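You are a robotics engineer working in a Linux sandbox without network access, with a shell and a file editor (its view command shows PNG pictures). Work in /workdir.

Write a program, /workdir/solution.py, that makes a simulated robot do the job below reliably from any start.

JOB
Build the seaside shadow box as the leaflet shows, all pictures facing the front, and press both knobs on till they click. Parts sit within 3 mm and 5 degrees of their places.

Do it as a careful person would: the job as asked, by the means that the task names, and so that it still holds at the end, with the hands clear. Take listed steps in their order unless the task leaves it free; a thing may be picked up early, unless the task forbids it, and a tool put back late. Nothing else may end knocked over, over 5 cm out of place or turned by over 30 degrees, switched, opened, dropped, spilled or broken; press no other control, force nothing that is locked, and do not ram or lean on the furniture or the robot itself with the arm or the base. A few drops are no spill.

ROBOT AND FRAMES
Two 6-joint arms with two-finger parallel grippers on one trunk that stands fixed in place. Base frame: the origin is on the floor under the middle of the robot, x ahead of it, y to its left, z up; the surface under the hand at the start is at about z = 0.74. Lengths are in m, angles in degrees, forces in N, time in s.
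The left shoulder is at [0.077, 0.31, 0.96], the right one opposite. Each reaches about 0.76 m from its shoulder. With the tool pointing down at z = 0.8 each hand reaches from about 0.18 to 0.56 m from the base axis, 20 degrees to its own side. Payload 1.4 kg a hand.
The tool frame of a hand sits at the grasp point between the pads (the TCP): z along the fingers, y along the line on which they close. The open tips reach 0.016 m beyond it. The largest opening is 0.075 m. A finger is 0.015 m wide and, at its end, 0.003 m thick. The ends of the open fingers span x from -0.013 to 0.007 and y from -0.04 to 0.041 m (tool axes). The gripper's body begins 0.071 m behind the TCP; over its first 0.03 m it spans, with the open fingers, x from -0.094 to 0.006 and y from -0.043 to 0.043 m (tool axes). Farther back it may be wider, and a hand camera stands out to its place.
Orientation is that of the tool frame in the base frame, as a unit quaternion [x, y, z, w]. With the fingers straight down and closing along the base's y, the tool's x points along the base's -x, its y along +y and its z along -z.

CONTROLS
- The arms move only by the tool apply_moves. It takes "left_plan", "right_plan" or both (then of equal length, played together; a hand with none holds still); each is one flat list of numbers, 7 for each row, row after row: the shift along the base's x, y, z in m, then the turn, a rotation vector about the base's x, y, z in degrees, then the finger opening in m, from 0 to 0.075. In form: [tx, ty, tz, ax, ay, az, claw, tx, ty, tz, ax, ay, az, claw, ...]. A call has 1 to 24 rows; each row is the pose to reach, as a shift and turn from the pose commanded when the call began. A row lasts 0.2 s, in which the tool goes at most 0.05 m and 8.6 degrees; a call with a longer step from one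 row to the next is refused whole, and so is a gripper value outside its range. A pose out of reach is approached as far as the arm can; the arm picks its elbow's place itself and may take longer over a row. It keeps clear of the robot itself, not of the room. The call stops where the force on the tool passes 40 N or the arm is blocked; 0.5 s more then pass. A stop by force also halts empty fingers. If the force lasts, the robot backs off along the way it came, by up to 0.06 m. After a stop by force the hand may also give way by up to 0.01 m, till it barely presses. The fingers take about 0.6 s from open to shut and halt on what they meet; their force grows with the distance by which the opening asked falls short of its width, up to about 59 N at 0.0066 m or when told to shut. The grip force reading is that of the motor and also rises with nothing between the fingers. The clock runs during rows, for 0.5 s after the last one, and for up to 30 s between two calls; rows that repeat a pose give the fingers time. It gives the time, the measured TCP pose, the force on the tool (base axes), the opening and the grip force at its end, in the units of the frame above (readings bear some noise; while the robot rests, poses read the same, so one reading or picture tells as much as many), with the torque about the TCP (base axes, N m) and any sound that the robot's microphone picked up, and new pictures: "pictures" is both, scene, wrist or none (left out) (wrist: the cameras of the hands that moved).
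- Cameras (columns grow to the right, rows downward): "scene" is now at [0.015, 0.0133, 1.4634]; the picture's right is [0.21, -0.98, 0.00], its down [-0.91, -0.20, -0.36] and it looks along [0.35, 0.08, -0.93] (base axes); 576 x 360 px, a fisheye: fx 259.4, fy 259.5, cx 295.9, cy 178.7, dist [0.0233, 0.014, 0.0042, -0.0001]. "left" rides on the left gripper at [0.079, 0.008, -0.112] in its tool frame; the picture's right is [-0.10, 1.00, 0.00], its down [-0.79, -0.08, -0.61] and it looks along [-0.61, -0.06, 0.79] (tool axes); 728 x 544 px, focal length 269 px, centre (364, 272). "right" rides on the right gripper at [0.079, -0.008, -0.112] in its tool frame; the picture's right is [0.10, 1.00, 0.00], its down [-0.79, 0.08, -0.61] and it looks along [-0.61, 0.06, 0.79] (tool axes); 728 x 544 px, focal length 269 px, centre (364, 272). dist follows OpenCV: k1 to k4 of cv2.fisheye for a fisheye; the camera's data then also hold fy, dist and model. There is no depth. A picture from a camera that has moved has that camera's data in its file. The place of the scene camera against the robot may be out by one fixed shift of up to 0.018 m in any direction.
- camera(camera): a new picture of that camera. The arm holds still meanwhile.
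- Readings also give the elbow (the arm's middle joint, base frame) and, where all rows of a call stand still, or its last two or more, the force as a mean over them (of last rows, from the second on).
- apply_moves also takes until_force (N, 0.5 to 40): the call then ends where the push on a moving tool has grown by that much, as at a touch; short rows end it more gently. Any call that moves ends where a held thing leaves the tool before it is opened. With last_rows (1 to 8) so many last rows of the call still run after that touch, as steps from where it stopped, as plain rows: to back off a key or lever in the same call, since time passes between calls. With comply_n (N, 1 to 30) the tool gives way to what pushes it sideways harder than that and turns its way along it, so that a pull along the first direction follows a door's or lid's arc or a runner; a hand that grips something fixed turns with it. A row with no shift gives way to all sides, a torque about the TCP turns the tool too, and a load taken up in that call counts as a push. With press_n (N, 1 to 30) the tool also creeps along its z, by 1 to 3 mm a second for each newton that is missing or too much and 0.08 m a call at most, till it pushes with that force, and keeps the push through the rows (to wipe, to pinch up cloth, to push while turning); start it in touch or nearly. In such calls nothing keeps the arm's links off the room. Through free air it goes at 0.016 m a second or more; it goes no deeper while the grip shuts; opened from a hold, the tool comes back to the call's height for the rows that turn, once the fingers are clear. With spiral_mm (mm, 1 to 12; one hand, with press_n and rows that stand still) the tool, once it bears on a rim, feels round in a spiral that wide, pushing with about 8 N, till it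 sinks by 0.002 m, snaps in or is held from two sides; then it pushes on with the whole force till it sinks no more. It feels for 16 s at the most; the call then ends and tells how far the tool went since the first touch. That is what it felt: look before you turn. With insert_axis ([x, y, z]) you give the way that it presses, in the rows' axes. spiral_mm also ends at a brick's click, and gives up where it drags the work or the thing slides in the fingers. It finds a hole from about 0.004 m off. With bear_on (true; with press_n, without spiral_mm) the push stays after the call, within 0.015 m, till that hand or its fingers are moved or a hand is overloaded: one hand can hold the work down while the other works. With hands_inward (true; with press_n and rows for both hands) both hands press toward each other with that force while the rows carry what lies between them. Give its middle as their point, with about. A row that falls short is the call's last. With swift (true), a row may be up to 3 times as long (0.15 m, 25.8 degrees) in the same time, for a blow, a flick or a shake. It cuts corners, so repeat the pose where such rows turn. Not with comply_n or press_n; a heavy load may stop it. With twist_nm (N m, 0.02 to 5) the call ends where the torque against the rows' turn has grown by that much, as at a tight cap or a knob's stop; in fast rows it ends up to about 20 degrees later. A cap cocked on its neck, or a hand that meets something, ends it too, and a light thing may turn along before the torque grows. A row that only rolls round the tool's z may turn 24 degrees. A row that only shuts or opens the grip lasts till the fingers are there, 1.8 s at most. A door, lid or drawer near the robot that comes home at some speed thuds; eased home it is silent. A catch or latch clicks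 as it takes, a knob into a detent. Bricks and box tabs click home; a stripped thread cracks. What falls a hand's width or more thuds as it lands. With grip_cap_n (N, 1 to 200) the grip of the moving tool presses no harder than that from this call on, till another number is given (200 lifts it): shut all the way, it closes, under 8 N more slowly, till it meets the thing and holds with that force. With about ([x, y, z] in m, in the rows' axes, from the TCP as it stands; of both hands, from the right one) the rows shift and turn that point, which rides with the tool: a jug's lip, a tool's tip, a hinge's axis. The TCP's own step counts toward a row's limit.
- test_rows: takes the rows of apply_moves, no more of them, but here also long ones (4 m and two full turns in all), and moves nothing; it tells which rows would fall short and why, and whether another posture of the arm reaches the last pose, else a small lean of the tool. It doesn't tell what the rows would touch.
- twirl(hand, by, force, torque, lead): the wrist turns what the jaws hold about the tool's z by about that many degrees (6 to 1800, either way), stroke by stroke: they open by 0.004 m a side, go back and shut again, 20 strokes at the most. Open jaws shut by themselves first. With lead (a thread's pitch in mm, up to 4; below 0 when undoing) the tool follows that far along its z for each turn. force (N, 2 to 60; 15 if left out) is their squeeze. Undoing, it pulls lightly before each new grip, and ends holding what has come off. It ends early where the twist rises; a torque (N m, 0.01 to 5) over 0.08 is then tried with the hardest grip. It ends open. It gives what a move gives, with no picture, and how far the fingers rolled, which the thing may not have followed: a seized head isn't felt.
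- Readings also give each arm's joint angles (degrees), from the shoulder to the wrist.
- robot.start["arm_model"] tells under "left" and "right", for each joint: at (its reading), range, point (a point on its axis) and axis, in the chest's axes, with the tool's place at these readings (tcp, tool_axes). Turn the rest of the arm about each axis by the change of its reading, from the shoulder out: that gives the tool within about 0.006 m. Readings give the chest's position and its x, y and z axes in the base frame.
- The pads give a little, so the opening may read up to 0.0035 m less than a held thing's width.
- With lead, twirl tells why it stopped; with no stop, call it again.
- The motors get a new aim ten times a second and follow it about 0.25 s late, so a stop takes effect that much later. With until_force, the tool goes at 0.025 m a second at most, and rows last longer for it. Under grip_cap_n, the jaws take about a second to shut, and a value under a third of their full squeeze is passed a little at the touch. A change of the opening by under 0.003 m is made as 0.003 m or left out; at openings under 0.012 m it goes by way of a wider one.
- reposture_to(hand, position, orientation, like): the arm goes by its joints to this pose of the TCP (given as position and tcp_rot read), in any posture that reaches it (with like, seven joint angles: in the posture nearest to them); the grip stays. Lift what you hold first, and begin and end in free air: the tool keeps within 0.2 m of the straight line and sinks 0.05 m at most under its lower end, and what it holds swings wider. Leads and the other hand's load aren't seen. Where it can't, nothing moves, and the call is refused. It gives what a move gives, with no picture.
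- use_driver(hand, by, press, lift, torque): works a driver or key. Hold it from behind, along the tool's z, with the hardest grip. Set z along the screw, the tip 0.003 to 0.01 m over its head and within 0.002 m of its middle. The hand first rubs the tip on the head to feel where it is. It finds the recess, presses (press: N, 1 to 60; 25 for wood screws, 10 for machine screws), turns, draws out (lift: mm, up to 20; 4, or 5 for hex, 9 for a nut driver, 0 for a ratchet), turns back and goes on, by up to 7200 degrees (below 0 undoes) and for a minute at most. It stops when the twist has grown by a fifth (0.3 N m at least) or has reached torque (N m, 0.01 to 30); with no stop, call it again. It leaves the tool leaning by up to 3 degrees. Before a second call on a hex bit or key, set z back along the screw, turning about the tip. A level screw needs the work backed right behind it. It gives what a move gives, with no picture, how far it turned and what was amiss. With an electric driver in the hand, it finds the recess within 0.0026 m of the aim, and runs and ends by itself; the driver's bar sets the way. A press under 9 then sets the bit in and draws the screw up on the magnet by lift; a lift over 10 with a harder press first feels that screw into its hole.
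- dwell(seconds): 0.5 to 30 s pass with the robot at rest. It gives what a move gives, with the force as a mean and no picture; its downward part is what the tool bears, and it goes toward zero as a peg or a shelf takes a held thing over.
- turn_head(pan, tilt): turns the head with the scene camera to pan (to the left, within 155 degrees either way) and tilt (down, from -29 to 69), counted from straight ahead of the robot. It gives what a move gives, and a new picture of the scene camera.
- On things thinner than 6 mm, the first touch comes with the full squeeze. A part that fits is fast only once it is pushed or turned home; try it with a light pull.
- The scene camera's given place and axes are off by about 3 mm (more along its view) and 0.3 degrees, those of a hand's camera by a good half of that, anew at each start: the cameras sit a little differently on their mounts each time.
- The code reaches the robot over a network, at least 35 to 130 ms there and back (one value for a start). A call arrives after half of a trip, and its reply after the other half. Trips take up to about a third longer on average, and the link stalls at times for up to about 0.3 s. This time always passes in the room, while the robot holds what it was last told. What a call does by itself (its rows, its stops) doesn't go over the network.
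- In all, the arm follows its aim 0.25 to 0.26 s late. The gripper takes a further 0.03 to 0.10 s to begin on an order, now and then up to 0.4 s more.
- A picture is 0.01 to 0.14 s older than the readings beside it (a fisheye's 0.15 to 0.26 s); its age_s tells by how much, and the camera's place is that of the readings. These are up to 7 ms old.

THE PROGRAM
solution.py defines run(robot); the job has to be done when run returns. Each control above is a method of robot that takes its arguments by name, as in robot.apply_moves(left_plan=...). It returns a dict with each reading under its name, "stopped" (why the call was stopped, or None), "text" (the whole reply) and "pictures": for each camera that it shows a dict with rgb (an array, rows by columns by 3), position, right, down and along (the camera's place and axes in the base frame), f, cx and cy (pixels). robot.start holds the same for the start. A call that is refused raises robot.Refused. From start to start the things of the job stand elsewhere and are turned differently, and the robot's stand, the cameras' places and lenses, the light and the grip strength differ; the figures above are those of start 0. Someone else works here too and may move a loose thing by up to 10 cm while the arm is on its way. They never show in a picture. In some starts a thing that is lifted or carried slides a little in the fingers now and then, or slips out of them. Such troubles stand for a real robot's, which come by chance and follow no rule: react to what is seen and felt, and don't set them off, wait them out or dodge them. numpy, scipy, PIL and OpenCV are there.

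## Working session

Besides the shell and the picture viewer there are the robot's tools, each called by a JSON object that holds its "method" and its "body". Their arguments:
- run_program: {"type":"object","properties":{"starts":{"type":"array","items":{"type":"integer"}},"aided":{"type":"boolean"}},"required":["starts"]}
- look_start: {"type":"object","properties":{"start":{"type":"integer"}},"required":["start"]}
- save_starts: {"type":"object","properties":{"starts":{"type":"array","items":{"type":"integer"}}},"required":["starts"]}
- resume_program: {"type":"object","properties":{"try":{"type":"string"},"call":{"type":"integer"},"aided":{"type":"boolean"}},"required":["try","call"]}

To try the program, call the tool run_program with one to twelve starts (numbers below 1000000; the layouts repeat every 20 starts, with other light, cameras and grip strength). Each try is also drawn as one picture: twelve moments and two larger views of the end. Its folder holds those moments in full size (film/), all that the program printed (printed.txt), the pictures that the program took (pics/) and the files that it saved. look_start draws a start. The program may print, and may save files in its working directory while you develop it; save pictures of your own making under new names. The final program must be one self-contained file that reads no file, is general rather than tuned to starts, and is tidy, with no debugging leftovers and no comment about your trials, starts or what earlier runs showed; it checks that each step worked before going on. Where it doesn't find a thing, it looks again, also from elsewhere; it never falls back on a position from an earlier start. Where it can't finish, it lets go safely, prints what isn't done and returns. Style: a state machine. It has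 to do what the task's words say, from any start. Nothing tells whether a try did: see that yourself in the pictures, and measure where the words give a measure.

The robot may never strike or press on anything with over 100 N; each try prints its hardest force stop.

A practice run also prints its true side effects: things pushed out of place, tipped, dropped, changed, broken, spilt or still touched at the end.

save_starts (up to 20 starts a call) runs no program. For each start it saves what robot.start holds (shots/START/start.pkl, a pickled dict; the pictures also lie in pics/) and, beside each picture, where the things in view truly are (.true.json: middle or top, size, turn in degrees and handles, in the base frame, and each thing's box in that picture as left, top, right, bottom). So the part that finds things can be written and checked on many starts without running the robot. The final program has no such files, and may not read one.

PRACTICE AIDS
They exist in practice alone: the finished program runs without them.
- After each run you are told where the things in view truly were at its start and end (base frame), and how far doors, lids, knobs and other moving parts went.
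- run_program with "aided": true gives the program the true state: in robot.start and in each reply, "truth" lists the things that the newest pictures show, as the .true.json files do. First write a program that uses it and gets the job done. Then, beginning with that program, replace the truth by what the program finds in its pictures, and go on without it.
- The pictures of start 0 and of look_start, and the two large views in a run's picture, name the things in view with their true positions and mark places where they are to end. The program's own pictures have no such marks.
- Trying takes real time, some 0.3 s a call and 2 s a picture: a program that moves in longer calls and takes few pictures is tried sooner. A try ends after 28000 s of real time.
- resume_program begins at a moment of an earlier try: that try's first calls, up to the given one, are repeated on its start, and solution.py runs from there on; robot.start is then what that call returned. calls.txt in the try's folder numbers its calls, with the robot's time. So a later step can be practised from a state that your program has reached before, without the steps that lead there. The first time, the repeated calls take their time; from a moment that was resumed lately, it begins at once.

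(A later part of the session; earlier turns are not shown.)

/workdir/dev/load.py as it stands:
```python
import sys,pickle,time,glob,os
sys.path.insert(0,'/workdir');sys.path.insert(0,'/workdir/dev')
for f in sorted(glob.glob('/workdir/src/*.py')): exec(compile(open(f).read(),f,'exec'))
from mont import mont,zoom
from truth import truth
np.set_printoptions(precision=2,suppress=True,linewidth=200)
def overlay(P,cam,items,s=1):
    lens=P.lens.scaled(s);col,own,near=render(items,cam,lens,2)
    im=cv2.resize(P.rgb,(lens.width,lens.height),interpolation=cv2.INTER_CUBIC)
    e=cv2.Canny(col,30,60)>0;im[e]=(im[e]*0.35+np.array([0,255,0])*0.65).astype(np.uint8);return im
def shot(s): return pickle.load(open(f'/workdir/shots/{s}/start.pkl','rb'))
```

```bash
cd /workdir && cat src/75_crew.py src/80_job.py
```

```text
# ---------------------------------------------------------------------------
# Both arms together: looking at things, getting to them, taking hold of them
# ---------------------------------------------------------------------------
class Crew:
    def __init__(self, robot):
        self.robot, self.belief = robot, Belief()
        self.arms = {side: Arm(robot, self.belief, side) for side in ("left", "right")}
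        self.head = self.belief.add(Thing("head camera", None, None, np.eye(4)), sigmas(10, 0.3))
        self.kit = Kit(self.belief)
        self.plan = Planner(self.kit, self.arms)

    def other(self, arm):
        return next(other for other in self.arms.values() if other is not arm)

    def load(self, arm):
        return next((part for part in self.kit.parts if part.parent is arm.tool), None)

    def screens(self):
        return [item for arm in self.arms.values() for item in arm.items() + arm.links()]

    def snap(self, arm):
        """A new view from a hand's camera."""
        shot = self.robot.camera(camera=arm.side)["pictures"][arm.side]
        arm.joints.read(camera_pose(shot) @ inverse(arm.mount))
        return View(self.belief, hand_picture(shot), arm.camera, self.screens)

    def overview(self, pan, tilt):
        """A new view from the scene camera."""
        picture, place = overhead_picture(self.robot.turn_head(pan=pan, tilt=tilt)["pictures"]["scene"])
        self.belief.put(self.head, None, place, sigmas(10, 0.3))
        return View(self.belief, picture, self.head)

    def study(self, view, anchor, without=None):
        """Fits the belief to the things that stand on the table, the anchor first. Gives each one's Match."""
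        things = self.kit.things()
        aside = [thing for thing in things if thing in (without, self.kit.leaflet, *map(self.load, self.arms.values()))]
        return view.study([anchor] + [thing for thing in things if thing not in (anchor, *aside)], aside)

    def locate(self, view, anchor, without=None):
        """Studies a hand camera's view and tells whether the anchor is in it.

        If things match poorly, the hand may be farther off than was thought, or the anchor may have been moved.
        """
        before = self.belief.state()
        best = 0, before
        for attempt in range(3):
            self.belief.restore(before)
            if attempt == 1:
                self.belief.loosen(view.camera.parent, sigmas(5, 1.5))
            if attempt == 2 and not self.kit.seek(view, anchor, anchor.pose()[:3, 3], 0.12):
                break
            matches = self.study(view, anchor, without)
            merit = matches[anchor].seen * (matches[anchor].share + overall(matches) - 0.1 * attempt)
            best = max(best, (merit, self.belief.state()), key=lambda option: option[0])
            if matches[anchor].clear and overall(matches) >= 0.5:
                break
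        self.belief.restore(best[1])
        return best[0] > 0

    def spot(self, view, part):
        """Fits one part to a view, and gives its Match. A part that lies loose is searched for if it has been moved."""
        others = [thing for thing in self.kit.things() if thing is not part]
        if part.parent is None:
            self.belief.loosen(part, flat(1.5, 0.1 if part in self.kit.knobs else 1))
            match = view.study([part], others, axis=np.array([0, 0, 1.0]))[part]
            if not match.clear and self.kit.seek(view, part, part.pose()[:3, 3], 0.12):
                match = view.study([part], others)[part]
            return match
        edge_on = part.upright and part.parent is view.camera.parent
        axis = (part.parent if part.parent is self.arms[part.side].tool else part).pose()[:3, 1]
        return view.study([part], others, 0 if edge_on else None, axis)[part]

    def sight(self, arm, thing):
        """Looks at a thing, or at what it stands in, and makes sure that it is there."""
        view, base = self.snap(arm), thing.parent or thing
        if base in self.kit.parts:
            self.locate(view, self.kit.nearest(base.pose()[:3, 3]), base)
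            found = self.spot(view, base).seen
        else:
            found = self.locate(view, base)
        if not found:
            raise Trouble(f"the {thing.name} is not in sight")
        return view

    def find_fingers(self, arm, view):
        """Fits the camera's place on the hand to the outline of the open fingers."""
        arm.tool.mesh = arm.fingers()
        close_up = View(self.belief, view.picture, arm.camera, lambda: arm.items()[2:])
        return close_up.study([arm.tool], self.kit.things(), doubt=3)[arm.tool].seen

    def reach(self, arm, goal, opening=None):
        """Takes a hand to a pose if there is a way that is clear of the room and of the other arm. Tells whether."""
        part, other = self.load(arm), self.other(arm)
        if np.less(gap(arm.pose(), goal), (0.001, 0.3)).all() and opening in (None, arm.opening):
            return True
        probes = with_load(part, part.local) if part else hand_probes(max(arm.opening, opening or 0))
        path, company = arm.route(goal, self.plan.obstacles(arm, [part]), probes), other.balls(other.joints.angles)
        room = min(0.04, apart(arm.balls(arm.joints.angles), company) - 0.005)
        if path is None or any(apart(arm.balls(angles), company) < room for angles in path):
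            return False
        arm.drive(path, opening=opening, rest=2)
        return True

    def visit(self, arm, goals):
        """Takes a hand to the first of some poses that it can reach. Tells whether there was one."""
        return any(self.reach(arm, goal) for goal in itertools.islice(goals, 6))

    def parked(self, arm):
        return gap(arm.pose(), arm.berth)[0] < 0.04

    def park(self, *arms):
        """Draws arms back beside their shoulders, where they are out of the way."""
        for arm in arms * 2:
            if not self.parked(arm):
                self.reach(arm, arm.berth)
        if not all(map(self.parked, arms)):
            raise Trouble("there is no clear way back for the hands")

    def travel(self, arm, goal, opening=None):
        """Takes a hand to a pose; the other arm is parked if it is in the way."""
        if not self.reach(arm, goal, opening):
            self.park(self.other(arm))
            if not self.reach(arm, goal, opening):
                raise Trouble(f"there is no clear way for the {arm.side} hand")

    def creep(self, arm, step, enough):
        """Moves a hand straight up or down, as far as it reaches, till the clearance round it is enough."""
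        part, height = self.load(arm), 0
        probes = with_load(part, part.local) if part else hand_probes(arm.opening)
        obstacles = self.plan.obstacles(arm, [part])
        while abs(height) < 0.3 and not enough(obstacles.clearance(shift(z=height) @ arm.pose(), probes)):
            if arm.solve(shift(z=height + step) @ arm.pose())[1] < 1:
                break
            height += step
        if height:
            arm.rise(height, pace=0.005)

    def back_off(self, arm):
        if not self.parked(arm):
            self.creep(arm, 0.01, lambda clearance: clearance > 0.02)

    def let_go(self, arm):
        if arm.opening == 0:
            arm.jaws(min(arm.width + 0.012, 0.075))
        if self.load(arm):
            self.belief.attach(self.load(arm), None)

    def take_hold(self, arm, thing, grip, lift, thickness):
        """Closes the hand on a thing at a grip in its frame. Gives False if the thing has moved away meanwhile."""
        aimed = thing.pose() @ grip
        self.travel(arm, shift(z=lift) @ aimed, thickness + PICK_GAP)
        self.sight(arm, thing)
        if np.greater(gap(thing.pose() @ grip, aimed), (0.012, 8)).any():
            return False
        arm.settle(shift(z=lift) @ thing.pose() @ grip, PINCH, sigmas((3, 2, 6), 1.5), 3)
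        aimed = thing.pose() @ grip
        arm.glide([shift(z=0.002) @ aimed], pace=0.006)
        self.sight(arm, thing)
        if np.greater(gap(thing.pose() @ grip, aimed), (0.006, 6)).any():
            arm.rise(lift)
            return False
        arm.settle(thing.pose() @ grip, PINCH, sigmas((1.5, 0.7, 1.5), (1.0, 1.5, 0.7)), 6)
        arm.jaws(0.0)
        if not arm.holds(thickness):
            raise Trouble(f"the fingers closed to {arm.width / MM:.1f} mm on the {thing.name}")
        return True

    def loosen_in_hand(self, part, mm, degrees):
        """The held part may have slid in the fingers by so much, along and about the tool's axes."""
        self.belief.loosen(part, sigmas(mm, degrees), inverse(part.local) @ shift(*PINCH))

    def post_watcher(self, fitting):
        """Brings the free hand's camera to where it sees the face of the held plate. Tells whether it does."""
        watcher = self.other(fitting.arm)
        posts = iter(self.plan.lookouts(watcher, fitting.arm, fitting.part, fitting.aim(0)))
        for _ in range(3):
            if self.visit(watcher, posts):
                view = self.snap(watcher)
                if self.locate(view, fitting.base) and self.spot(view, fitting.part).seen:
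                    return True
        return False

    def check(self, fitting, eyes):
        """Looks at a part and its base with the cameras of some arms. Gives the part's Match in each picture."""
        matches = []
        for arm in eyes:
            view = self.snap(arm)
            if self.locate(view, fitting.base, fitting.part):
                matches.append(self.spot(view, fitting.part))
        if not matches:
            raise Trouble(f"the {fitting.base.name} is not in sight")
        return matches


# ---------------------------------------------------------------------------
# The job, as a state machine: each state does one step and returns the next
# ---------------------------------------------------------------------------
class Job(Crew):
    GAZES = ((0, 58), (15, 62), (-15, 62), (0, 48))
    PECKS = ((0, 0), (0, 0), (0, 1.2), (0, -1.2), (1.5, 0), (-1.5, 0))
    MOST_STATES, MOST_TROUBLES = 50, 5

    def __init__(self, robot):
        super().__init__(robot)
        self.todo, self.borrowed, self.eyes = list(self.kit.parts), {}, []
        self.states = self.troubles = self.clicks = 0
        self.grip = self.lift = self.fitting = self.mover = self.goal = None

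    def run(self):
        state = self.survey
        while state is not None:
            self.states += 1
            try:
                state = state()
            except (Trouble, self.robot.Refused) as trouble:
                print(f"Trouble: {trouble}.")
                self.troubles += 1
                state = self.recover if self.troubles <= self.MOST_TROUBLES + 2 else self.give_up

    def spent(self):
        """Whether the present part has taken too many steps, or has given too much trouble."""
        return self.states > self.MOST_STATES or self.troubles > self.MOST_TROUBLES

    def survey(self):
        """Finds everything with the scene camera; what stays hidden is sought with the hands' cameras."""
        kit = self.kit
        self.park(*self.arms.values())
        for gaze in self.GAZES:
            view = self.overview(*gaze)
            known = [thing for thing in kit.things() if thing.parent is None and thing is not kit.leaflet]
            if known and gaze == self.GAZES[0]:
                for thing in known:
                    self.belief.loosen(thing, flat(2, 0.1 if thing in kit.knobs else 1))
                matches = self.study(view, known[0])
                kit.unknown += [thing for thing in known if not matches[thing].seen]
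            kit.seek_unknown(view)
            if not kit.unknown:
                return self.choose if self.plan.homes else self.calibrate
        raise Trouble("not in sight: " + ", ".join(thing.name for thing in kit.unknown))

    def calibrate(self):
        """Each hand looks at its board and at the box, which tells how its joints are off."""
        boards = self.kit.boards
        for arm in reversed(self.arms.values()):
            self.park(self.other(arm))
            for thing in (boards[arm.side], self.kit.box):
                if self.visit(arm, self.plan.overlooks(arm, thing)):
                    self.find_fingers(arm, self.sight(arm, thing))
        self.plan.homes = {board: board.pose() for board in boards.values()}
        return self.choose

    def choose(self):
        """Decides whether the next part can be built in, or the box or its board has to be moved first."""
        holding = any(map(self.load, self.arms.values()))
        if self.spent():
            return self.put_back if holding else self.give_up
        if not self.todo:
            return self.tidy
        part, plan = self.todo[0], self.plan
        options = plan.pick_options(part)
        costs = [option[0] for option in options]
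        if np.isinf(min(costs)):
            self.mover, self.goal = part.board, plan.board_goal(part.board, self.todo)
            if self.goal is None:
                raise Trouble(f"the {part.name} cannot be reached")
            return self.drag
        if holding:
            if np.isfinite(plan.seat_option(part, part.local, BRUSH)[0]):
                return self.carry
        elif choice := plan.grip_for(part, options):
            self.grip, self.lift = choice
            return self.pick
        self.mover, self.goal = self.kit.box, plan.box_goal(self.todo, costs)
        if self.goal is not None:
            return self.drag
        if holding:
            return self.put_back
        raise Trouble(f"there is no place for the box at which the {part.name} goes in")

    def drag(self):
        """Slides the box or a board over the table toward its goal."""
        thing, belief = self.mover, self.belief
        passengers = [part for part in self.kit.loose() if self.kit.lies_on(thing, part.pose()[:3, 3])]
        if thing is not self.kit.box:
            self.borrowed.setdefault(thing, thing.pose())
        with belief.riding(passengers, thing):
            haul = self.plan.haul(thing, self.plan.track(thing, self.goal))
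            if haul is None:
                raise Trouble(f"the {thing.name} cannot be gripped")
            arm, grip, thickness, count = haul
            self.park(self.other(arm))
            if not self.take_hold(arm, thing, grip, 0.035, thickness):
                return self.choose
            track, held = self.plan.track(thing, self.goal)[:count], inverse(thing.pose()) @ arm.pose()
            try:
                arm.glide([shift(z=-2 * MM) @ T @ held for T in track], pace=0.008, rest=2, free=False)
                lag = blend(np.eye(4), track[-1] @ inverse(levelled(arm.pose() @ inverse(held))), 0.8)
                if arm.solve(lag @ track[-1] @ held)[1] > 1:
                    arm.glide([shift(z=-2 * MM) @ lag @ track[-1] @ held], pace=0.004, rest=2, free=False)
                arm.relax()
            finally:
                belief.put(thing, None, levelled(arm.pose() @ inverse(held)), flat(6, 4))
        arm.jaws(thickness + PICK_GAP)
        arm.rise(0.035)
        self.sight(arm, thing)
        return self.choose

    def pick(self):
        """Takes the next part and lifts it clear. One that already stands in its seat is only pressed home."""
        part, kit = self.todo[0], self.kit
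        arm, base = self.arms[part.side], part.parent
        if not self.take_hold(arm, part, self.grip, self.lift, part.thickness):
            return self.choose
        if base is None:
            part.holder = inverse(part.board.pose()) @ part.pose()
        self.belief.attach(part, arm.tool)
        self.loosen_in_hand(part, (0.3, 3, 0.3), (3, 0.5, 3))
        centred = sigmas(0.15, (2, 0, 3) if part in kit.knobs else (1, 0, 0.2))
        self.belief.steer(part, inverse(self.grip), inverse(part.local) @ shift(*PINCH), slice(1, 6, 2), centred)
        if base is kit.box:
            self.eyes = [arm]
            return self.insert
        self.clicks = arm.clicks
        arm.rise(part.depth + 0.018, pace=0.004)
        self.belief.loosen(part.board, flat(1, 0.5))
        self.check_grip(arm, part)
        return self.choose

    def check_grip(self, arm, part):
        if not arm.holds(part.thickness):
            raise Trouble(f"the {part.name} has slipped out of the fingers")

    def carry(self):
        """Brings the part above its seat."""
        part = self.todo[0]
        arm = self.arms[part.side]
        _, seat, hover = self.plan.seat_option(part, part.local, BRUSH)
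        fitting = self.fitting = Fitting(arm, part, self.kit.box, seat, part.entry, hover)
        heights = np.arange(hover, (PIN_TOP + 14) * MM - seat[2, 3], 0.005)
        fitting.hover = max([z for z in heights if arm.solve(fitting.aim(z))[1] > 4], default=hover)
        if self.hover_over(fitting) and np.isfinite(self.plan.seat_option(part, part.local, BRUSH)[0]):
            return self.insert
        return self.choose

    def put_back(self):
        """Brings the part above the place from which it was taken."""
        part = self.todo[0]
        self.fitting = Fitting(self.arms[part.side], part, part.board, part.holder, part.depth, part.depth + 0.03)
        return self.insert if self.hover_over(self.fitting) or self.hover_over(self.fitting) else self.give_up

    def hover_over(self, fitting):
        """Takes the part to where its way down starts, and sees how it is held. Tells whether that place still holds."""
        arm, part = fitting.arm, fitting.part
        aimed = fitting.aim(fitting.hover)
        self.travel(arm, shift(z=0.004) @ aimed)
        self.check_grip(arm, part)
        self.sight(arm, fitting.base)
        if np.greater(gap(fitting.aim(fitting.hover), aimed), (0.015, 6)).any():
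            return False
        self.loosen_in_hand(part, (1.5, 0.05, 4), (0.3, 4, 0.1))
        self.eyes = [self.other(arm), arm]
        if not (part.upright and self.post_watcher(fitting)):
            self.eyes = [arm]
            self.park(self.other(arm))
            self.check(fitting, self.eyes)
        return np.less(gap(fitting.aim(fitting.hover), aimed), (0.015, 6)).all()

    def insert(self):
        """Lines the part up just above its socket, grooves or pins, and lowers it home."""
        fitting = self.fitting
        arm, part = fitting.arm, fitting.part
        for offset in self.PECKS:
            if not fitting.engaged():
                fitting.approach()
                for _ in range(3):
                    arm.settle(fitting.aim(fitting.entry + 5 * MM), fitting.foot(), sigmas((2, 2, 2.5), 1.5), 3)
                    error = fitting.errors()
                    self.check_grip(arm, part)
                    self.check(fitting, self.eyes)
                    if np.abs(fitting.errors() - error).max() < 3 * MM:
                        break
                fitting.enter(offset)
            fitting.lower(offset)
            self.check_grip(arm, part)
            self.belief.loosen(fitting.base, flat(1, 0.5))
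            self.loosen_in_hand(part, (0.5, 0.1, 0.5), (0.7, 1.5, 0.2))
            self.check(fitting, self.eyes)
            if fitting.seated():
                return self.press if part in self.kit.knobs and fitting.base is self.kit.box else self.release
        if fitting.engaged():
            return self.release
        raise Trouble(f"the {part.name} does not go in")

    def press(self):
        """Presses a knob on until it clicks."""
        arm, start = self.fitting.arm, self.fitting.arm.pose()
        for newtons, sway in ((8, 0), (13, 0), (18, 0), (22, 1.5), (26, 0)):
            if arm.clicks == self.clicks:
                arm.push(start, self.fitting.foot(), newtons, sway)
        arm.push(start, self.fitting.foot(), 1)
        arm.relax()
        if arm.clicks == self.clicks:
            raise Trouble(f"the {self.fitting.part.name} does not click")
        return self.release

    def release(self):
        """Lets go of the part and draws back."""
        fitting = self.fitting
        arm, part, height = fitting.arm, fitting.part, max(fitting.height(), 0)
        arm.jaws(part.thickness + RELEASE_GAP)
        self.belief.put(part, fitting.base, shift(z=height / 2) @ fitting.seat,
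                        sigmas((0.5, 0.5, 1.5 + height / MM / 2), (1.5, 1, 0.7)))
        self.belief.loosen(fitting.base, flat(1, 0.5))
        arm.rise(max(self.lift, fitting.hover if fitting.entry < 0.02 else 0), pace=0.006)
        return self.inspect

    def inspect(self):
        """Checks that the part sits in its place."""
        fitting = self.fitting
        part, matches = fitting.part, self.check(fitting, self.eyes)
        if any(match.missing for match in matches) and not any(match.clear for match in matches):
            self.belief.loosen(part, sigmas((1, 1, 10), (2, 3, 1)))
            matches = self.check(fitting, self.eyes)
            if all(match.missing for match in matches):
                raise Trouble(f"the {part.name} is not seen in its place")
        if fitting.base is not self.kit.box:
            if not part.upright:
                self.belief.attach(part, None)
        elif np.less(gap(part.local, fitting.seat), (2.5 * MM, 4.5)).all():
            self.belief.put(part, fitting.base, fitting.seat, IN_SLOT)
            self.todo.remove(part)
            self.states = self.troubles = 0
        else:
            raise Trouble(f"the {part.name} does not sit right")
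        return self.choose

    def tidy(self):
        """Pushes back a board that was pulled far from its place, and draws the hands away."""
        for board, home in self.borrowed.items():
            if gap(board.pose(), home)[0] > 0.035:
                self.mover, self.goal = board, home
                return self.drag
        self.park(*self.arms.values())
        print("The shadow box is built, and both knobs have clicked.")

    def recover(self):
        """Gets the hands clear after a step went wrong, so that the table can be looked over anew."""
        for arm in self.arms.values():
            part = self.load(arm)
            arm.jaws(arm.opening)
            if part and arm.holds(part.thickness):
                if self.fitting and self.fitting.part is part and self.fitting.engaged():
                    return self.give_up if self.spent() else self.insert
            else:
                self.let_go(arm)
                self.kit.unknown += [part] if part else []
            self.back_off(arm)
        return self.choose if self.spent() else self.survey

    def give_up(self):
        """Sets down what is held, draws the hands away, and tells what is not done."""
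        for arm in self.arms.values():
            with contextlib.suppress(Trouble, self.robot.Refused):
                if self.load(arm):
                    self.creep(arm, -0.005, lambda clearance: clearance < 4 * MM)
                self.let_go(arm)
                self.back_off(arm)
        with contextlib.suppress(Trouble, self.robot.Refused):
            self.park(*self.arms.values())
        print("Not done: " + (", ".join(part.name for part in self.todo) or "pushing the board back") + ".")


def run(robot):
    Job(robot).run()
```

```bash
cd /workdir && cat dev/dbg.py dev/lk.py dev/sm.sh dev/fin.py; ls runs | tail -20
```

```text
# ---- development logging (not part of the final program) ----
import pickle, time, traceback
np.set_printoptions(precision=1, suppress=True, linewidth=200)
LOG = open("log.txt", "w"); SNAPS = []; CALLS = [0]; TRUTH = {}; T0 = time.time(); STATES = []
def log(*a):
    LOG.write("%4d %4.0f " % (CALLS[0], time.time() - T0) + " ".join(str(x) for x in a) + "\n"); LOG.flush()
def f3(v, k=1000, n=1): return "(" + " ".join("%.*f" % (n, x * k) for x in v) + ")"
def f6(s): return f3(s[:3]) + f3(np.degrees(s[3:]), 1)
TNAME = {"box": "shadow box frame", "surf": "surf cutout", "beach huts": "beach hut cutout", "boat": "boat cutout", "wave": "wave cutout", "pier": "pier cutout", "lighthouse": "lighthouse cutout", "big wheel": "big wheel cutout", "left side panel": "striped side panel", "right side panel": "striped side panel", "sky": "sky panel", "pane": "clear pane", "front knob": "corner knob", "back knob": "corner knob"}
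def vs_truth(thing):
    c = [t for t in TRUTH.get("now", []) if t["name"] == TNAME.get(thing.name, thing.name)]
    if not c: return ""
    k = thing.mesh.packed().corners; p = apply(thing.pose(), (k.min(0) + k.max(0)) / 2)
    t = min(c, key=lambda t: np.linalg.norm(p - t["centre"]))
    return "err" + f3(p - t["centre"], 1000, 0) + " y%.1f t%.0f/%d" % (wrap(heading(thing.pose()) - t["yaw"], 180), tilt(thing.pose()), t["tilt"])
class Spy:
    def __init__(s, robot): s.r = robot; s.start = robot.start; s.Refused = robot.Refused
    def __getattr__(s, name):
        f = getattr(s.r, name)
        def call(**k):
            rep = f(**k); CALLS[0] += 1
            if "left_contact_force" in rep: TRUTH["reply"] = {k: v for k, v in rep.items() if k != "pictures"}
            if rep.get("pictures") and "truth" in rep: TRUTH["now"] = rep["truth"]
            extra = [l for l in rep.get("text", "").split("\n") if not l.startswith(("left_", "right_", "time", "chest", "head", "left joints", "right joints", "stops so", "taken"))]
            if any(extra): log("   TEXT", extra)
            if rep.get("pictures"): TRUTH["shot"] = {c: {k: v for k, v in p.items() if k != "rgb"} for c, p in rep["pictures"].items()}
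            return rep
        return call
def snapshot(job):
    b = job.belief; idx = {id(t): i for i, t in enumerate(b.things)}
    return dict(spread=b.spread.copy(), things=[{k: (idx.get(id(v)) if k == "parent" else v) for k, v in vars(t).items() if k in ("parent", "local", "offsets", "reading", "angles", "places", "slopes")} for t in b.things],
                unknown=[idx[id(t)] for t in job.kit.unknown], eyes=[a.side for a in job.eyes], borrowed={idx[id(t)]: v for t, v in job.borrowed.items()}, holders={idx[id(p)]: p.holder for p in job.kit.parts}, fitting=job.fitting and (job.fitting.arm.side, idx[id(job.fitting.part)], idx[id(job.fitting.base)], job.fitting.seat, job.fitting.entry, job.fitting.hover), todo=[idx[id(t)] for t in job.todo], homes={idx[id(t)]: v for t, v in job.plan.homes.items()},
                arms={s: {k: v for k, v in vars(a).items() if k in ("mount", "command", "opening", "width", "sag", "friction", "clicks")} for s, a in job.arms.items()},
                job={k: v for k, v in vars(job).items() if isinstance(v, (int, float, tuple, np.ndarray, str)) or v is None}, mover=idx.get(id(job.mover)), call=CALLS[0])
def unsnap(job, s):
    b = job.belief; b.spread = s["spread"].copy()
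    for t, v in zip(b.things, s["things"]):
        vars(t).update(v); t.parent = None if v["parent"] is None else b.things[v["parent"]]
    job.eyes = [job.arms[k] for k in s["eyes"]]; job.borrowed = {b.things[i]: v for i, v in s["borrowed"].items()}
    for i, v in s["holders"].items(): b.things[i].holder = v
    f = s["fitting"]
    job.kit.unknown[:] = [b.things[i] for i in s["unknown"]]; job.todo = [b.things[i] for i in s["todo"]]
    job.plan.homes = {b.things[i]: v for i, v in s["homes"].items()}
    for k, a in job.arms.items(): vars(a).update(s["arms"][k])
    vars(job).update(s["job"]); job.mover = None if s["mover"] is None else b.things[s["mover"]]
    job.fitting = f and Fitting(job.arms[f[0]], b.things[f[1]], b.things[f[2]], *f[3:])
def wrap_method(cls, name, after=None, before=None):
    f = getattr(cls, name)
    def g(self, *a, **k):
        c = before(self, *a, **k) if before else None
        r = f(self, *a, **k)
        if after: after(self, r, c, *a, **k)
        return r
    g.__name__ = name; setattr(cls, name, g)
JOB = []
def post_snap(job, view, c, *a):
    s = snapshot(job); s.update(shot=TRUTH.get("shot"), steps=[], truth=TRUTH.get("now")); SNAPS.append(s)
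wrap_method(Crew, "snap", post_snap); wrap_method(Crew, "overview", post_snap)
def relative(view, t): return inverse(view.camera.parent.pose()) @ t.pose() if view.camera.parent else t.pose()
def who(view): return "look#%d%s" % (len(SNAPS) - 1, list(SNAPS[-1]["shot"])[0][0].upper())
STUDIES = []
wrap_method(Crew, "study", lambda j, m, c, *a, **k: STUDIES.append(m))
def pre_locate(job, view, anchor, without=None):
    STUDIES.clear(); SNAPS[-1]["steps"].append(("locate", anchor.name, without and without.name)); return relative(view, anchor), view.doubt(anchor)
def post_locate(job, r, c, view, t, without=None):
    m = STUDIES[-1]
    log("  " + who(view), t.name, "" if r else "LOST", "/".join("%d:%.2f:%.2f" % (x[t].count, x[t].share, overall(x)) for x in STUDIES), "d%.1f" % c[1], f6(step_of(inverse(c[0]) @ relative(view, t))), vs_truth(t),
        "BAD:" + ",".join("%s %d:%.2f" % (o.name, x.count, x.share) for o, x in m.items() if x.missing) if any(x.missing for x in m.values()) else "")
wrap_method(Crew, "locate", post_locate, pre_locate)
def pre_spot(job, view, t):
    SNAPS[-1]["steps"].append(("spot", t.name)); return relative(view, t), view.doubt(t)
def state_of(j):
    f = j.fitting
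    return f6(step_of(inverse(f.base.pose() @ f.seat) @ f.part.pose())) if f and j.todo and f.part is j.todo[0] else ""
def post_spot(job, m, c, view, t):
    log("    spot", t.name, "%d:%.2f d%.1f" % (m.count, m.share, c[1]), f6(step_of(inverse(c[0]) @ relative(view, t))), vs_truth(t), "=>", state_of(job))
wrap_method(Crew, "spot", post_spot, pre_spot)
wrap_method(Kit, "seek", lambda s, r, c, view, thing, *a: log("  seek", thing.name, r, f3(thing.pose()[:3, 3], 1, 3), "%.0f" % heading(thing.pose()), vs_truth(thing)))
def post_settle(a, r, c, goal, point, *x, **k): log("  settle", CALLS[0] - c[0], c[1], "->", f6(a.error(goal, point)[0]))
wrap_method(Arm, "settle", post_settle, lambda a, goal, point, *x, **k: (CALLS[0], f6(a.error(goal, point)[0])))
def forces(a):
    r = TRUTH["reply"]; return "F" + f3(r.get(a.side + "_mean force", r[a.side + "_contact_force"]), 1) + " T" + f3(r[a.side + "_wrist_torque"], 1, 2)
wrap_method(Arm, "jaws", lambda a, r, c, *x, **k: log("  jaws %.1f" % (a.width * 1000), f6(step_of(inverse(c) @ a.pose())), forces(a)), lambda a, *x, **k: a.pose())
wrap_method(Arm, "push", lambda a, r, c, g, p, *x: log("   push", x, state_of(JOB[0]), forces(a)))
wrap_method(Arm, "relax", lambda a, r, c: log("   relax", state_of(JOB[0]), forces(a)))
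wrap_method(Arm, "glide", lambda a, r, c, poses, **k: log("  glide", f6(a.error(poses[-1], (0, 0, 0))[0]), "w%.1f" % (a.width * 1000), forces(a)))
wrap_method(Arm, "step_to", lambda a, r, c, *x, **k: k.get("free") is False and log("   down", state_of(JOB[0]), forces(a)))
DRIVES = []
wrap_method(Arm, "drive", lambda a, r, c, path, **k: DRIVES.append(dict(side=a.side, start=c[0], goal=path[-1], n=len(path), end=a.joints.angles, cmd=a.chain.solve(a.command)[0], sag=c[1], friction=c[2], free=k.get("free", True))), lambda a, *x, **k: (a.joints.angles, a.sag, a.friction))
wrap_method(Crew, "find_fingers", lambda j, r, c, a, v: log("  fingers", r, f6(step_of(inverse(a.mount) @ a.camera.local))))
wrap_method(Crew, "reach", lambda j, r, c, a, goal, *x: log("  reach", a.side, f3(goal[:3, 3], 1, 3), *([f6(a.error(goal, (0, 0, 0))[0]), "q", f3(a.joints.angles, 1, 0), "off", f3(a.joints.offsets, 1), "w%.1f" % (a.width * 1000)] if r else ["NO WAY"])))
wrap_method(Fitting, "lower", lambda f, r, c, o: log("  lowered", o, "h%.1f" % (f.height() * 1000)))
def pre_state(name):
    def f(j):
        s = snapshot(j); s["state"] = name; STATES.append(s); p = j.todo[0] if j.todo else None; x = ""
        if name == "pick": x = "x%.0f lean%.0f yaw%.0f" % (apply(j.grip, PINCH)[0] * 1000, np.degrees(np.arcsin(j.grip[2, 0])), heading(j.grip))
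        if name == "drag": x = "%s %s %.0f -> %s %.0f" % (j.mover.name, f3(j.mover.pose()[:2, 3], 1, 3), heading(j.mover.pose()), f3(j.goal[:2, 3], 1, 3), heading(j.goal))
        if name == "insert": x = "in hand " + f6(step_of(shift(*-PINCH) @ p.local @ j.grip @ shift(*PINCH))) + " eyes %d" % len(j.eyes)
        if name != "choose": log("STATE", name, p.name if p else "", x)
        if STOP_AT and (name, p.name if p else "") == STOP_AT: raise KeyboardInterrupt
    return f
STOP_AT = None; RESUME = None
for n in [n for n in "survey calibrate choose drag pick carry put_back insert press release inspect tidy give_up recover".split() if hasattr(Job, n)]:
    wrap_method(Job, n, None, pre_state(n))
_init = Trouble.__init__
def _t(self, *a): _init(self, *a); log("TROUBLE", *a)
Trouble.__init__ = _t
def run(robot):
    job = Job(Spy(robot)); JOB.append(job)
    try:
        if RESUME:
            s = pickle.loads(__import__("base64").b64decode(RESUME)); unsnap(job, s); CALLS[0] = s["call"]
            job.survey = lambda: getattr(job, s["state"])
        job.run()
    except KeyboardInterrupt: pass
    except Exception: log(traceback.format_exc()); print(traceback.format_exc()[-600:])
    finally:
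        log("END todo", [p.name for p in job.todo]); print("left:", len(job.todo), "real %.0f s" % (time.time() - T0))
        pickle.dump(dict(drives=DRIVES, looks=SNAPS, states=STATES, start={k: v for k, v in robot.start.items() if k != "pictures"}), open("snaps.pkl", "wb"))
"""usage: lk.py RUN LOOK[,LOOK..] [crop x0,y0,x1,y1] : picture beside overlay after refit"""
exec(open('/workdir/dev/load.py').read())
import json
from PIL import Image
_d=open('/workdir/dev/dbg.py').read()
exec(_d[_d.index('def f3'):_d.index('TNAME')]);exec(_d[_d.index('def unsnap'):_d.index('def wrap_method')])
class R0:
    def __init__(s,start): s.start=start
def open_run(run):
    d=glob.glob(f'/workdir/runs/*{run}')[-1];S=pickle.load(open(d+'/snaps.pkl','rb'))
    st=dict(S['start']);st['pictures']={c:dict(json.load(open(f'{d}/pics/000_{c}.json')),rgb=np.zeros((544,728,3),np.uint8)) for c in('left','right')}
    S['files']=sorted((f for f in glob.glob(d+'/pics/*.png') if '/000_' not in f),key=lambda f:int(os.path.basename(f).split('_')[0]))
    assert len(S['files'])==len(S['looks']),(len(S['files']),len(S['looks']))
    return Job(R0(st)),S
def get_view(job,S,n):
    s=S['looks'][n];unsnap(job,s);side,c=list(s['shot'].items())[0]
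    fs=[S['files'][n]]
    c=dict(c,rgb=np.array(Image.open(fs[0]).convert('RGB')))
    N={t.name:t for t in job.belief.things};N[None]=None;main=[(x[0],[N[n] for n in x[1:]]) for x in s['steps']]
    if side=='scene': return View(job.belief,overhead_picture(c)[0],job.head),main
    return View(job.belief,hand_picture(c),job.arms[side].camera,job.screens),main
if __name__=='__main__':
    job,S=open_run(sys.argv[1]);rows=[]
    box=[int(x) for x in sys.argv[3].split(',')] if len(sys.argv)>3 else [200,130,530,420]
    for n in map(int,sys.argv[2].split(',')):
        v,main=get_view(job,S,n);m=[getattr(job,f)(v,*a) for f,a in main];print(n,[vars(x) if isinstance(x,Match) else x for x in m])
        k=min(3,760/(box[2]-box[0]));o=overlay(v.picture,v.camera.pose(),[t.item() for t in job.kit.things()]+v.screens(),k)
        raw=cv2.resize(v.picture.rgb,o.shape[1::-1],interpolation=cv2.INTER_CUBIC);sl=np.s_[int(box[1]*k):int(box[3]*k),int(box[0]*k):int(box[2]*k)]
        rows.append(np.hstack([raw[sl],o[sl]]))
    Image.fromarray(np.vstack(rows)).save('/workdir/v/a.png')
#!/bin/bash
# summary of runs: sm.sh 018
for d in runs/$1_start*; do echo "== $d"; grep -E "STATE insert|STATE drag|lowered|TROUBLE|TEXT|Traceback" $d/log.txt | awk '{ if ($3=="STATE" && $4=="insert") printf "; %s%s:", $5, ($6=="in"?"":substr($6,1,1)); else if ($3=="STATE") printf " [drag]"; else if ($3=="lowered") printf " %s", substr($NF,2); else if ($3=="TROUBLE") printf " !T@%s", $1; else if ($3=="TEXT") printf " %s", (index($0,"snap")?"snap":"txt@" $1); else printf " CRASH"}'; echo; tail -1 $d/log.txt; done
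"""final truth of each part against its seat (aided runs)"""
import sys
src=open('/workdir/dev/lk.py').read().split("if __name__")[0]
exec(src);exec(_d[_d.index('TNAME ='):_d.index('def vs_truth')])
for run in sys.argv[1:]:
    job,S=open_run(run);print('==',run)
    last={}
    for s in S['looks']:
        T={}
        for t in s['truth'] or []: T.setdefault(t['name'],[]).append(t)
        if 'shadow box frame' not in T: continue
        unsnap(job,s);b=T['shadow box frame'][0];B=job.kit.box.pose()
        yaw=heading(B)+wrap(b['yaw']-heading(B),180);Bt=shift(*b['centre'][:2],TABLE_Z)@turn('z',yaw)
        for p in job.kit.parts:
            if p not in job.todo and TNAME.get(p.name,p.name) in T:
                k=p.mesh.packed().corners;c=apply(p.seat,(k.min(0)+k.max(0))/2)
                e=min(((apply(inverse(Bt),t['centre'])-c)*1000 for t in T[TNAME.get(p.name,p.name)]),key=np.linalg.norm)
                t=min(T[TNAME.get(p.name,p.name)],key=lambda t:np.linalg.norm(apply(inverse(Bt),t['centre'])-c))
                if np.linalg.norm(e)<30: last.setdefault(p.name,[]).append(np.r_[e,t['tilt']])
    for n,v in last.items(): v=np.array(v);print('%-17s'%n,v[-1].round(1),'mean',v.mean(0).round(1),'max tilt',v[:,3].max())
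print(t)
012_start1
012_start2
012_start3
013_start0
013_start1
013_start2
013_start3
013_start4
013_start5
013_start6
013_start7
014_start0
015_start7
016_start0
016_start3
017_start0
018_start1
018_start2
018_start4
018_start6
```

```bash
cd /workdir && python3 dev/lk.py 018_start1 126,127,129 140,80,600,440 && grep -n "pane" runs/018_start1/log.txt | head -40
```

```text
126 [np.True_, {'count': 500, 'share': 0.5452922582626343, 'seen': True, 'clear': False, 'missing': False}]
127 [np.True_, {'count': 500, 'share': 0.5787844061851501, 'seen': True, 'clear': True, 'missing': False}]
129 [np.True_, {'count': 347, 'share': 0.5108562111854553, 'seen': True, 'clear': False, 'missing': False}]
5:   4    9   seek panel board True (0.489 -0.429 0.740) -83 err(6 10 -1) y0.3 t0/0
13:   6   17   look#1R panel board  500:1.00:0.96 d12.9 (14.4 3.5 6.8)(3.7 -0.1 -3.5) err(5 8 -0) y0.3 t0/0 
23:  17   34   look#4L box  500:0.81:0.85 d5.3 (-0.4 -6.8 6.0)(-1.1 -0.3 0.1) err(3 6 -1) y0.3 t0/0 BAD:pane 155:0.31
285: 229  422   look#66R box  500:0.91:0.88 d0.3 (0.0 -0.1 0.0)(0.0 -0.0 -0.0) err(3 4 -0) y-0.2 t0/0 BAD:pane 132:0.36,top frame 70:0.11
291: 234  433   look#67R box  500:0.91:0.88 d0.3 (-0.0 -0.0 -0.0)(0.0 -0.0 -0.0) err(3 4 -0) y-0.2 t0/0 BAD:pane 131:0.26,top frame 69:0.12
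373: 301  566 STATE drag left side panel cutout board (0.493 0.178) -92 -> (0.473 0.178) -92
388: 319  597 STATE pick left side panel x-15 lean-30 yaw180
397: 328  612 STATE carry left side panel 
402: 334  626     spot left side panel 500:0.95 d12.5 (0.1 0.1 -0.7)(0.1 0.2 0.1) err(3 3 -1) y0.0 t1/1 => (-5.1 -1.3 126.3)(0.3 0.6 0.2)
403: 334  626 STATE insert left side panel in hand (-0.4 -0.0 0.2)(-0.2 0.1 -0.0) eyes 2
408: 337  629     spot left side panel 500:0.93 d1.5 (-0.8 -0.9 0.8)(-0.1 -0.1 0.0) err(3 4 -2) y-0.0 t0/0 => (-1.1 -1.2 97.8)(-0.3 0.1 0.1)
410: 338  631     spot left side panel 432:0.58 d0.6 (0.0 0.6 -0.2)(0.4 -0.0 0.3) err(2 4 -0) y0.2 t0/0 => (-1.5 -1.8 98.1)(0.1 0.1 0.3)
425: 354  649     spot left side panel 500:0.99 d2.2 (-0.7 -0.8 -0.4)(-0.2 0.0 -0.2) err(2 4 -1) y0.8 t0/0 => (-0.2 -0.6 0.2)(-0.5 0.1 0.2)
427: 355  650     spot left side panel 0:0.00 d0.7 (0.0 0.0 0.0)(0.0 0.0 0.0) err(1 5 -1) y0.6 t1/0 => (-0.6 -1.1 -0.1)(-0.6 -0.0 -0.1)
428: 355  650 STATE release left side panel 
431: 357  653 STATE inspect left side panel 
433: 358  654     spot left side panel 500:0.99 d2.0 (-0.1 -0.2 0.1)(0.1 0.0 0.1) err(3 4 -0) y0.7 t0/0 => (-0.1 -0.1 0.1)(0.1 0.0 0.1)
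435: 359  655     spot left side panel 242:0.89 d0.8 (0.0 0.2 0.1)(0.2 0.0 0.1) err(3 4 -0) y0.8 t0/0 => (-0.1 0.1 0.2)(0.3 0.1 0.2)
436: 359  655 STATE drag right side panel box (0.448 -0.060) -0 -> (0.440 -0.120) 90
451: 376  686 STATE pick right side panel x0 lean-30 yaw180
460: 387  699 STATE carry right side panel 
467: 395  724     spot right side panel 500:0.88 d9.1 (-0.0 0.1 -0.3)(0.2 -0.3 0.1) err(2 4 -1) y0.2 t1/1 => (-2.9 1.6 123.0)(0.7 0.1 -0.2)
468: 395  724 STATE insert right side panel in hand (0.4 -0.0 0.4)(-0.2 -0.2 0.0) eyes 2
473: 398  727     spot right side panel 500:0.92 d1.2 (-0.2 -0.1 -0.4)(0.1 -0.0 0.1) err(2 4 -1) y0.3 t0/0 => (-1.1 0.0 95.7)(0.3 -0.0 -0.0)
475: 399  728     spot right side panel 500:0.75 d0.7 (-0.1 0.0 -0.0)(-0.0 -0.0 0.1) err(2 4 -1) y0.4 t0/0 => (-1.3 -0.1 96.0)(0.2 -0.1 -0.0)
490: 414  748     spot right side panel 500:0.92 d1.8 (0.7 0.5 -0.1)(0.2 -0.1 -0.1) err(3 4 -1) y0.4 t0/1 => (-0.4 -0.2 0.9)(0.2 0.4 0.2)
492: 415  749     spot right side panel 26:0.95 d0.8 (0.0 0.0 0.1)(-0.0 0.0 -0.0) err(3 4 -1) y0.4 t0/1 => (-0.6 0.0 0.9)(0.0 0.4 0.1)
493: 415  749 STATE release right side panel 
496: 417  751 STATE inspect right side panel 
498: 418  752     spot right side panel 500:0.93 d2.0 (0.2 0.0 0.0)(0.4 -0.1 0.1) err(3 4 -0) y0.3 t0/0 => (0.2 0.0 0.5)(0.4 -0.1 0.1)
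500: 419  754     spot right side panel 251:0.82 d1.0 (0.0 0.5 -0.3)(-0.1 0.0 -0.1) err(3 5 -1) y0.3 t0/0 => (0.3 0.4 0.1)(0.3 -0.1 0.0)
503: 422  758   look#113R panel board  500:0.86:0.69 d3.1 (5.2 3.0 1.8)(0.3 -0.7 -0.1) err(4 4 -1) y0.1 t0/0 BAD:pane 489:0.33
506: 425  761   look#114R panel board  500:0.84:0.75 d1.5 (0.3 -0.4 -0.4)(0.1 -0.1 -0.1) err(4 4 -1) y0.1 t0/0 
551: 462  842 STATE pick pane x0 lean15 yaw-0
553: 466  851   look#123R panel board  500:0.92:0.74 d2.9 (3.4 -0.8 0.4)(0.1 -0.6 -0.1) err(4 4 -1) y0.0 t0/0 BAD:pane 456:0.20
556: 469  854   look#124R panel board  500:0.92:0.70 d1.3 (0.8 0.2 -0.2)(-0.1 -0.0 -0.0) err(4 4 -1) y0.0 t0/0 BAD:pane 500:0.20
560: 475  860 STATE carry pane 
565: 480  877     spot pane 500:0.55 d10.0 (0.6 1.4 -3.5)(1.0 -0.9 0.1) err(6 5 -0) y0.2 t1/0 => (-0.7 -5.5 129.1)(-0.2 -0.6 -0.2)
566: 480  877 STATE insert pane in hand (-1.4 -0.1 4.7)(1.0 0.9 0.1) eyes 2
571: 484  882     spot pane 500:0.58 d1.3 (-1.1 0.3 1.0)(0.2 0.5 0.1) err(4 5 -1) y0.5 t0/1 => (-1.2 -0.9 98.2)(-0.1 0.5 0.1)
```

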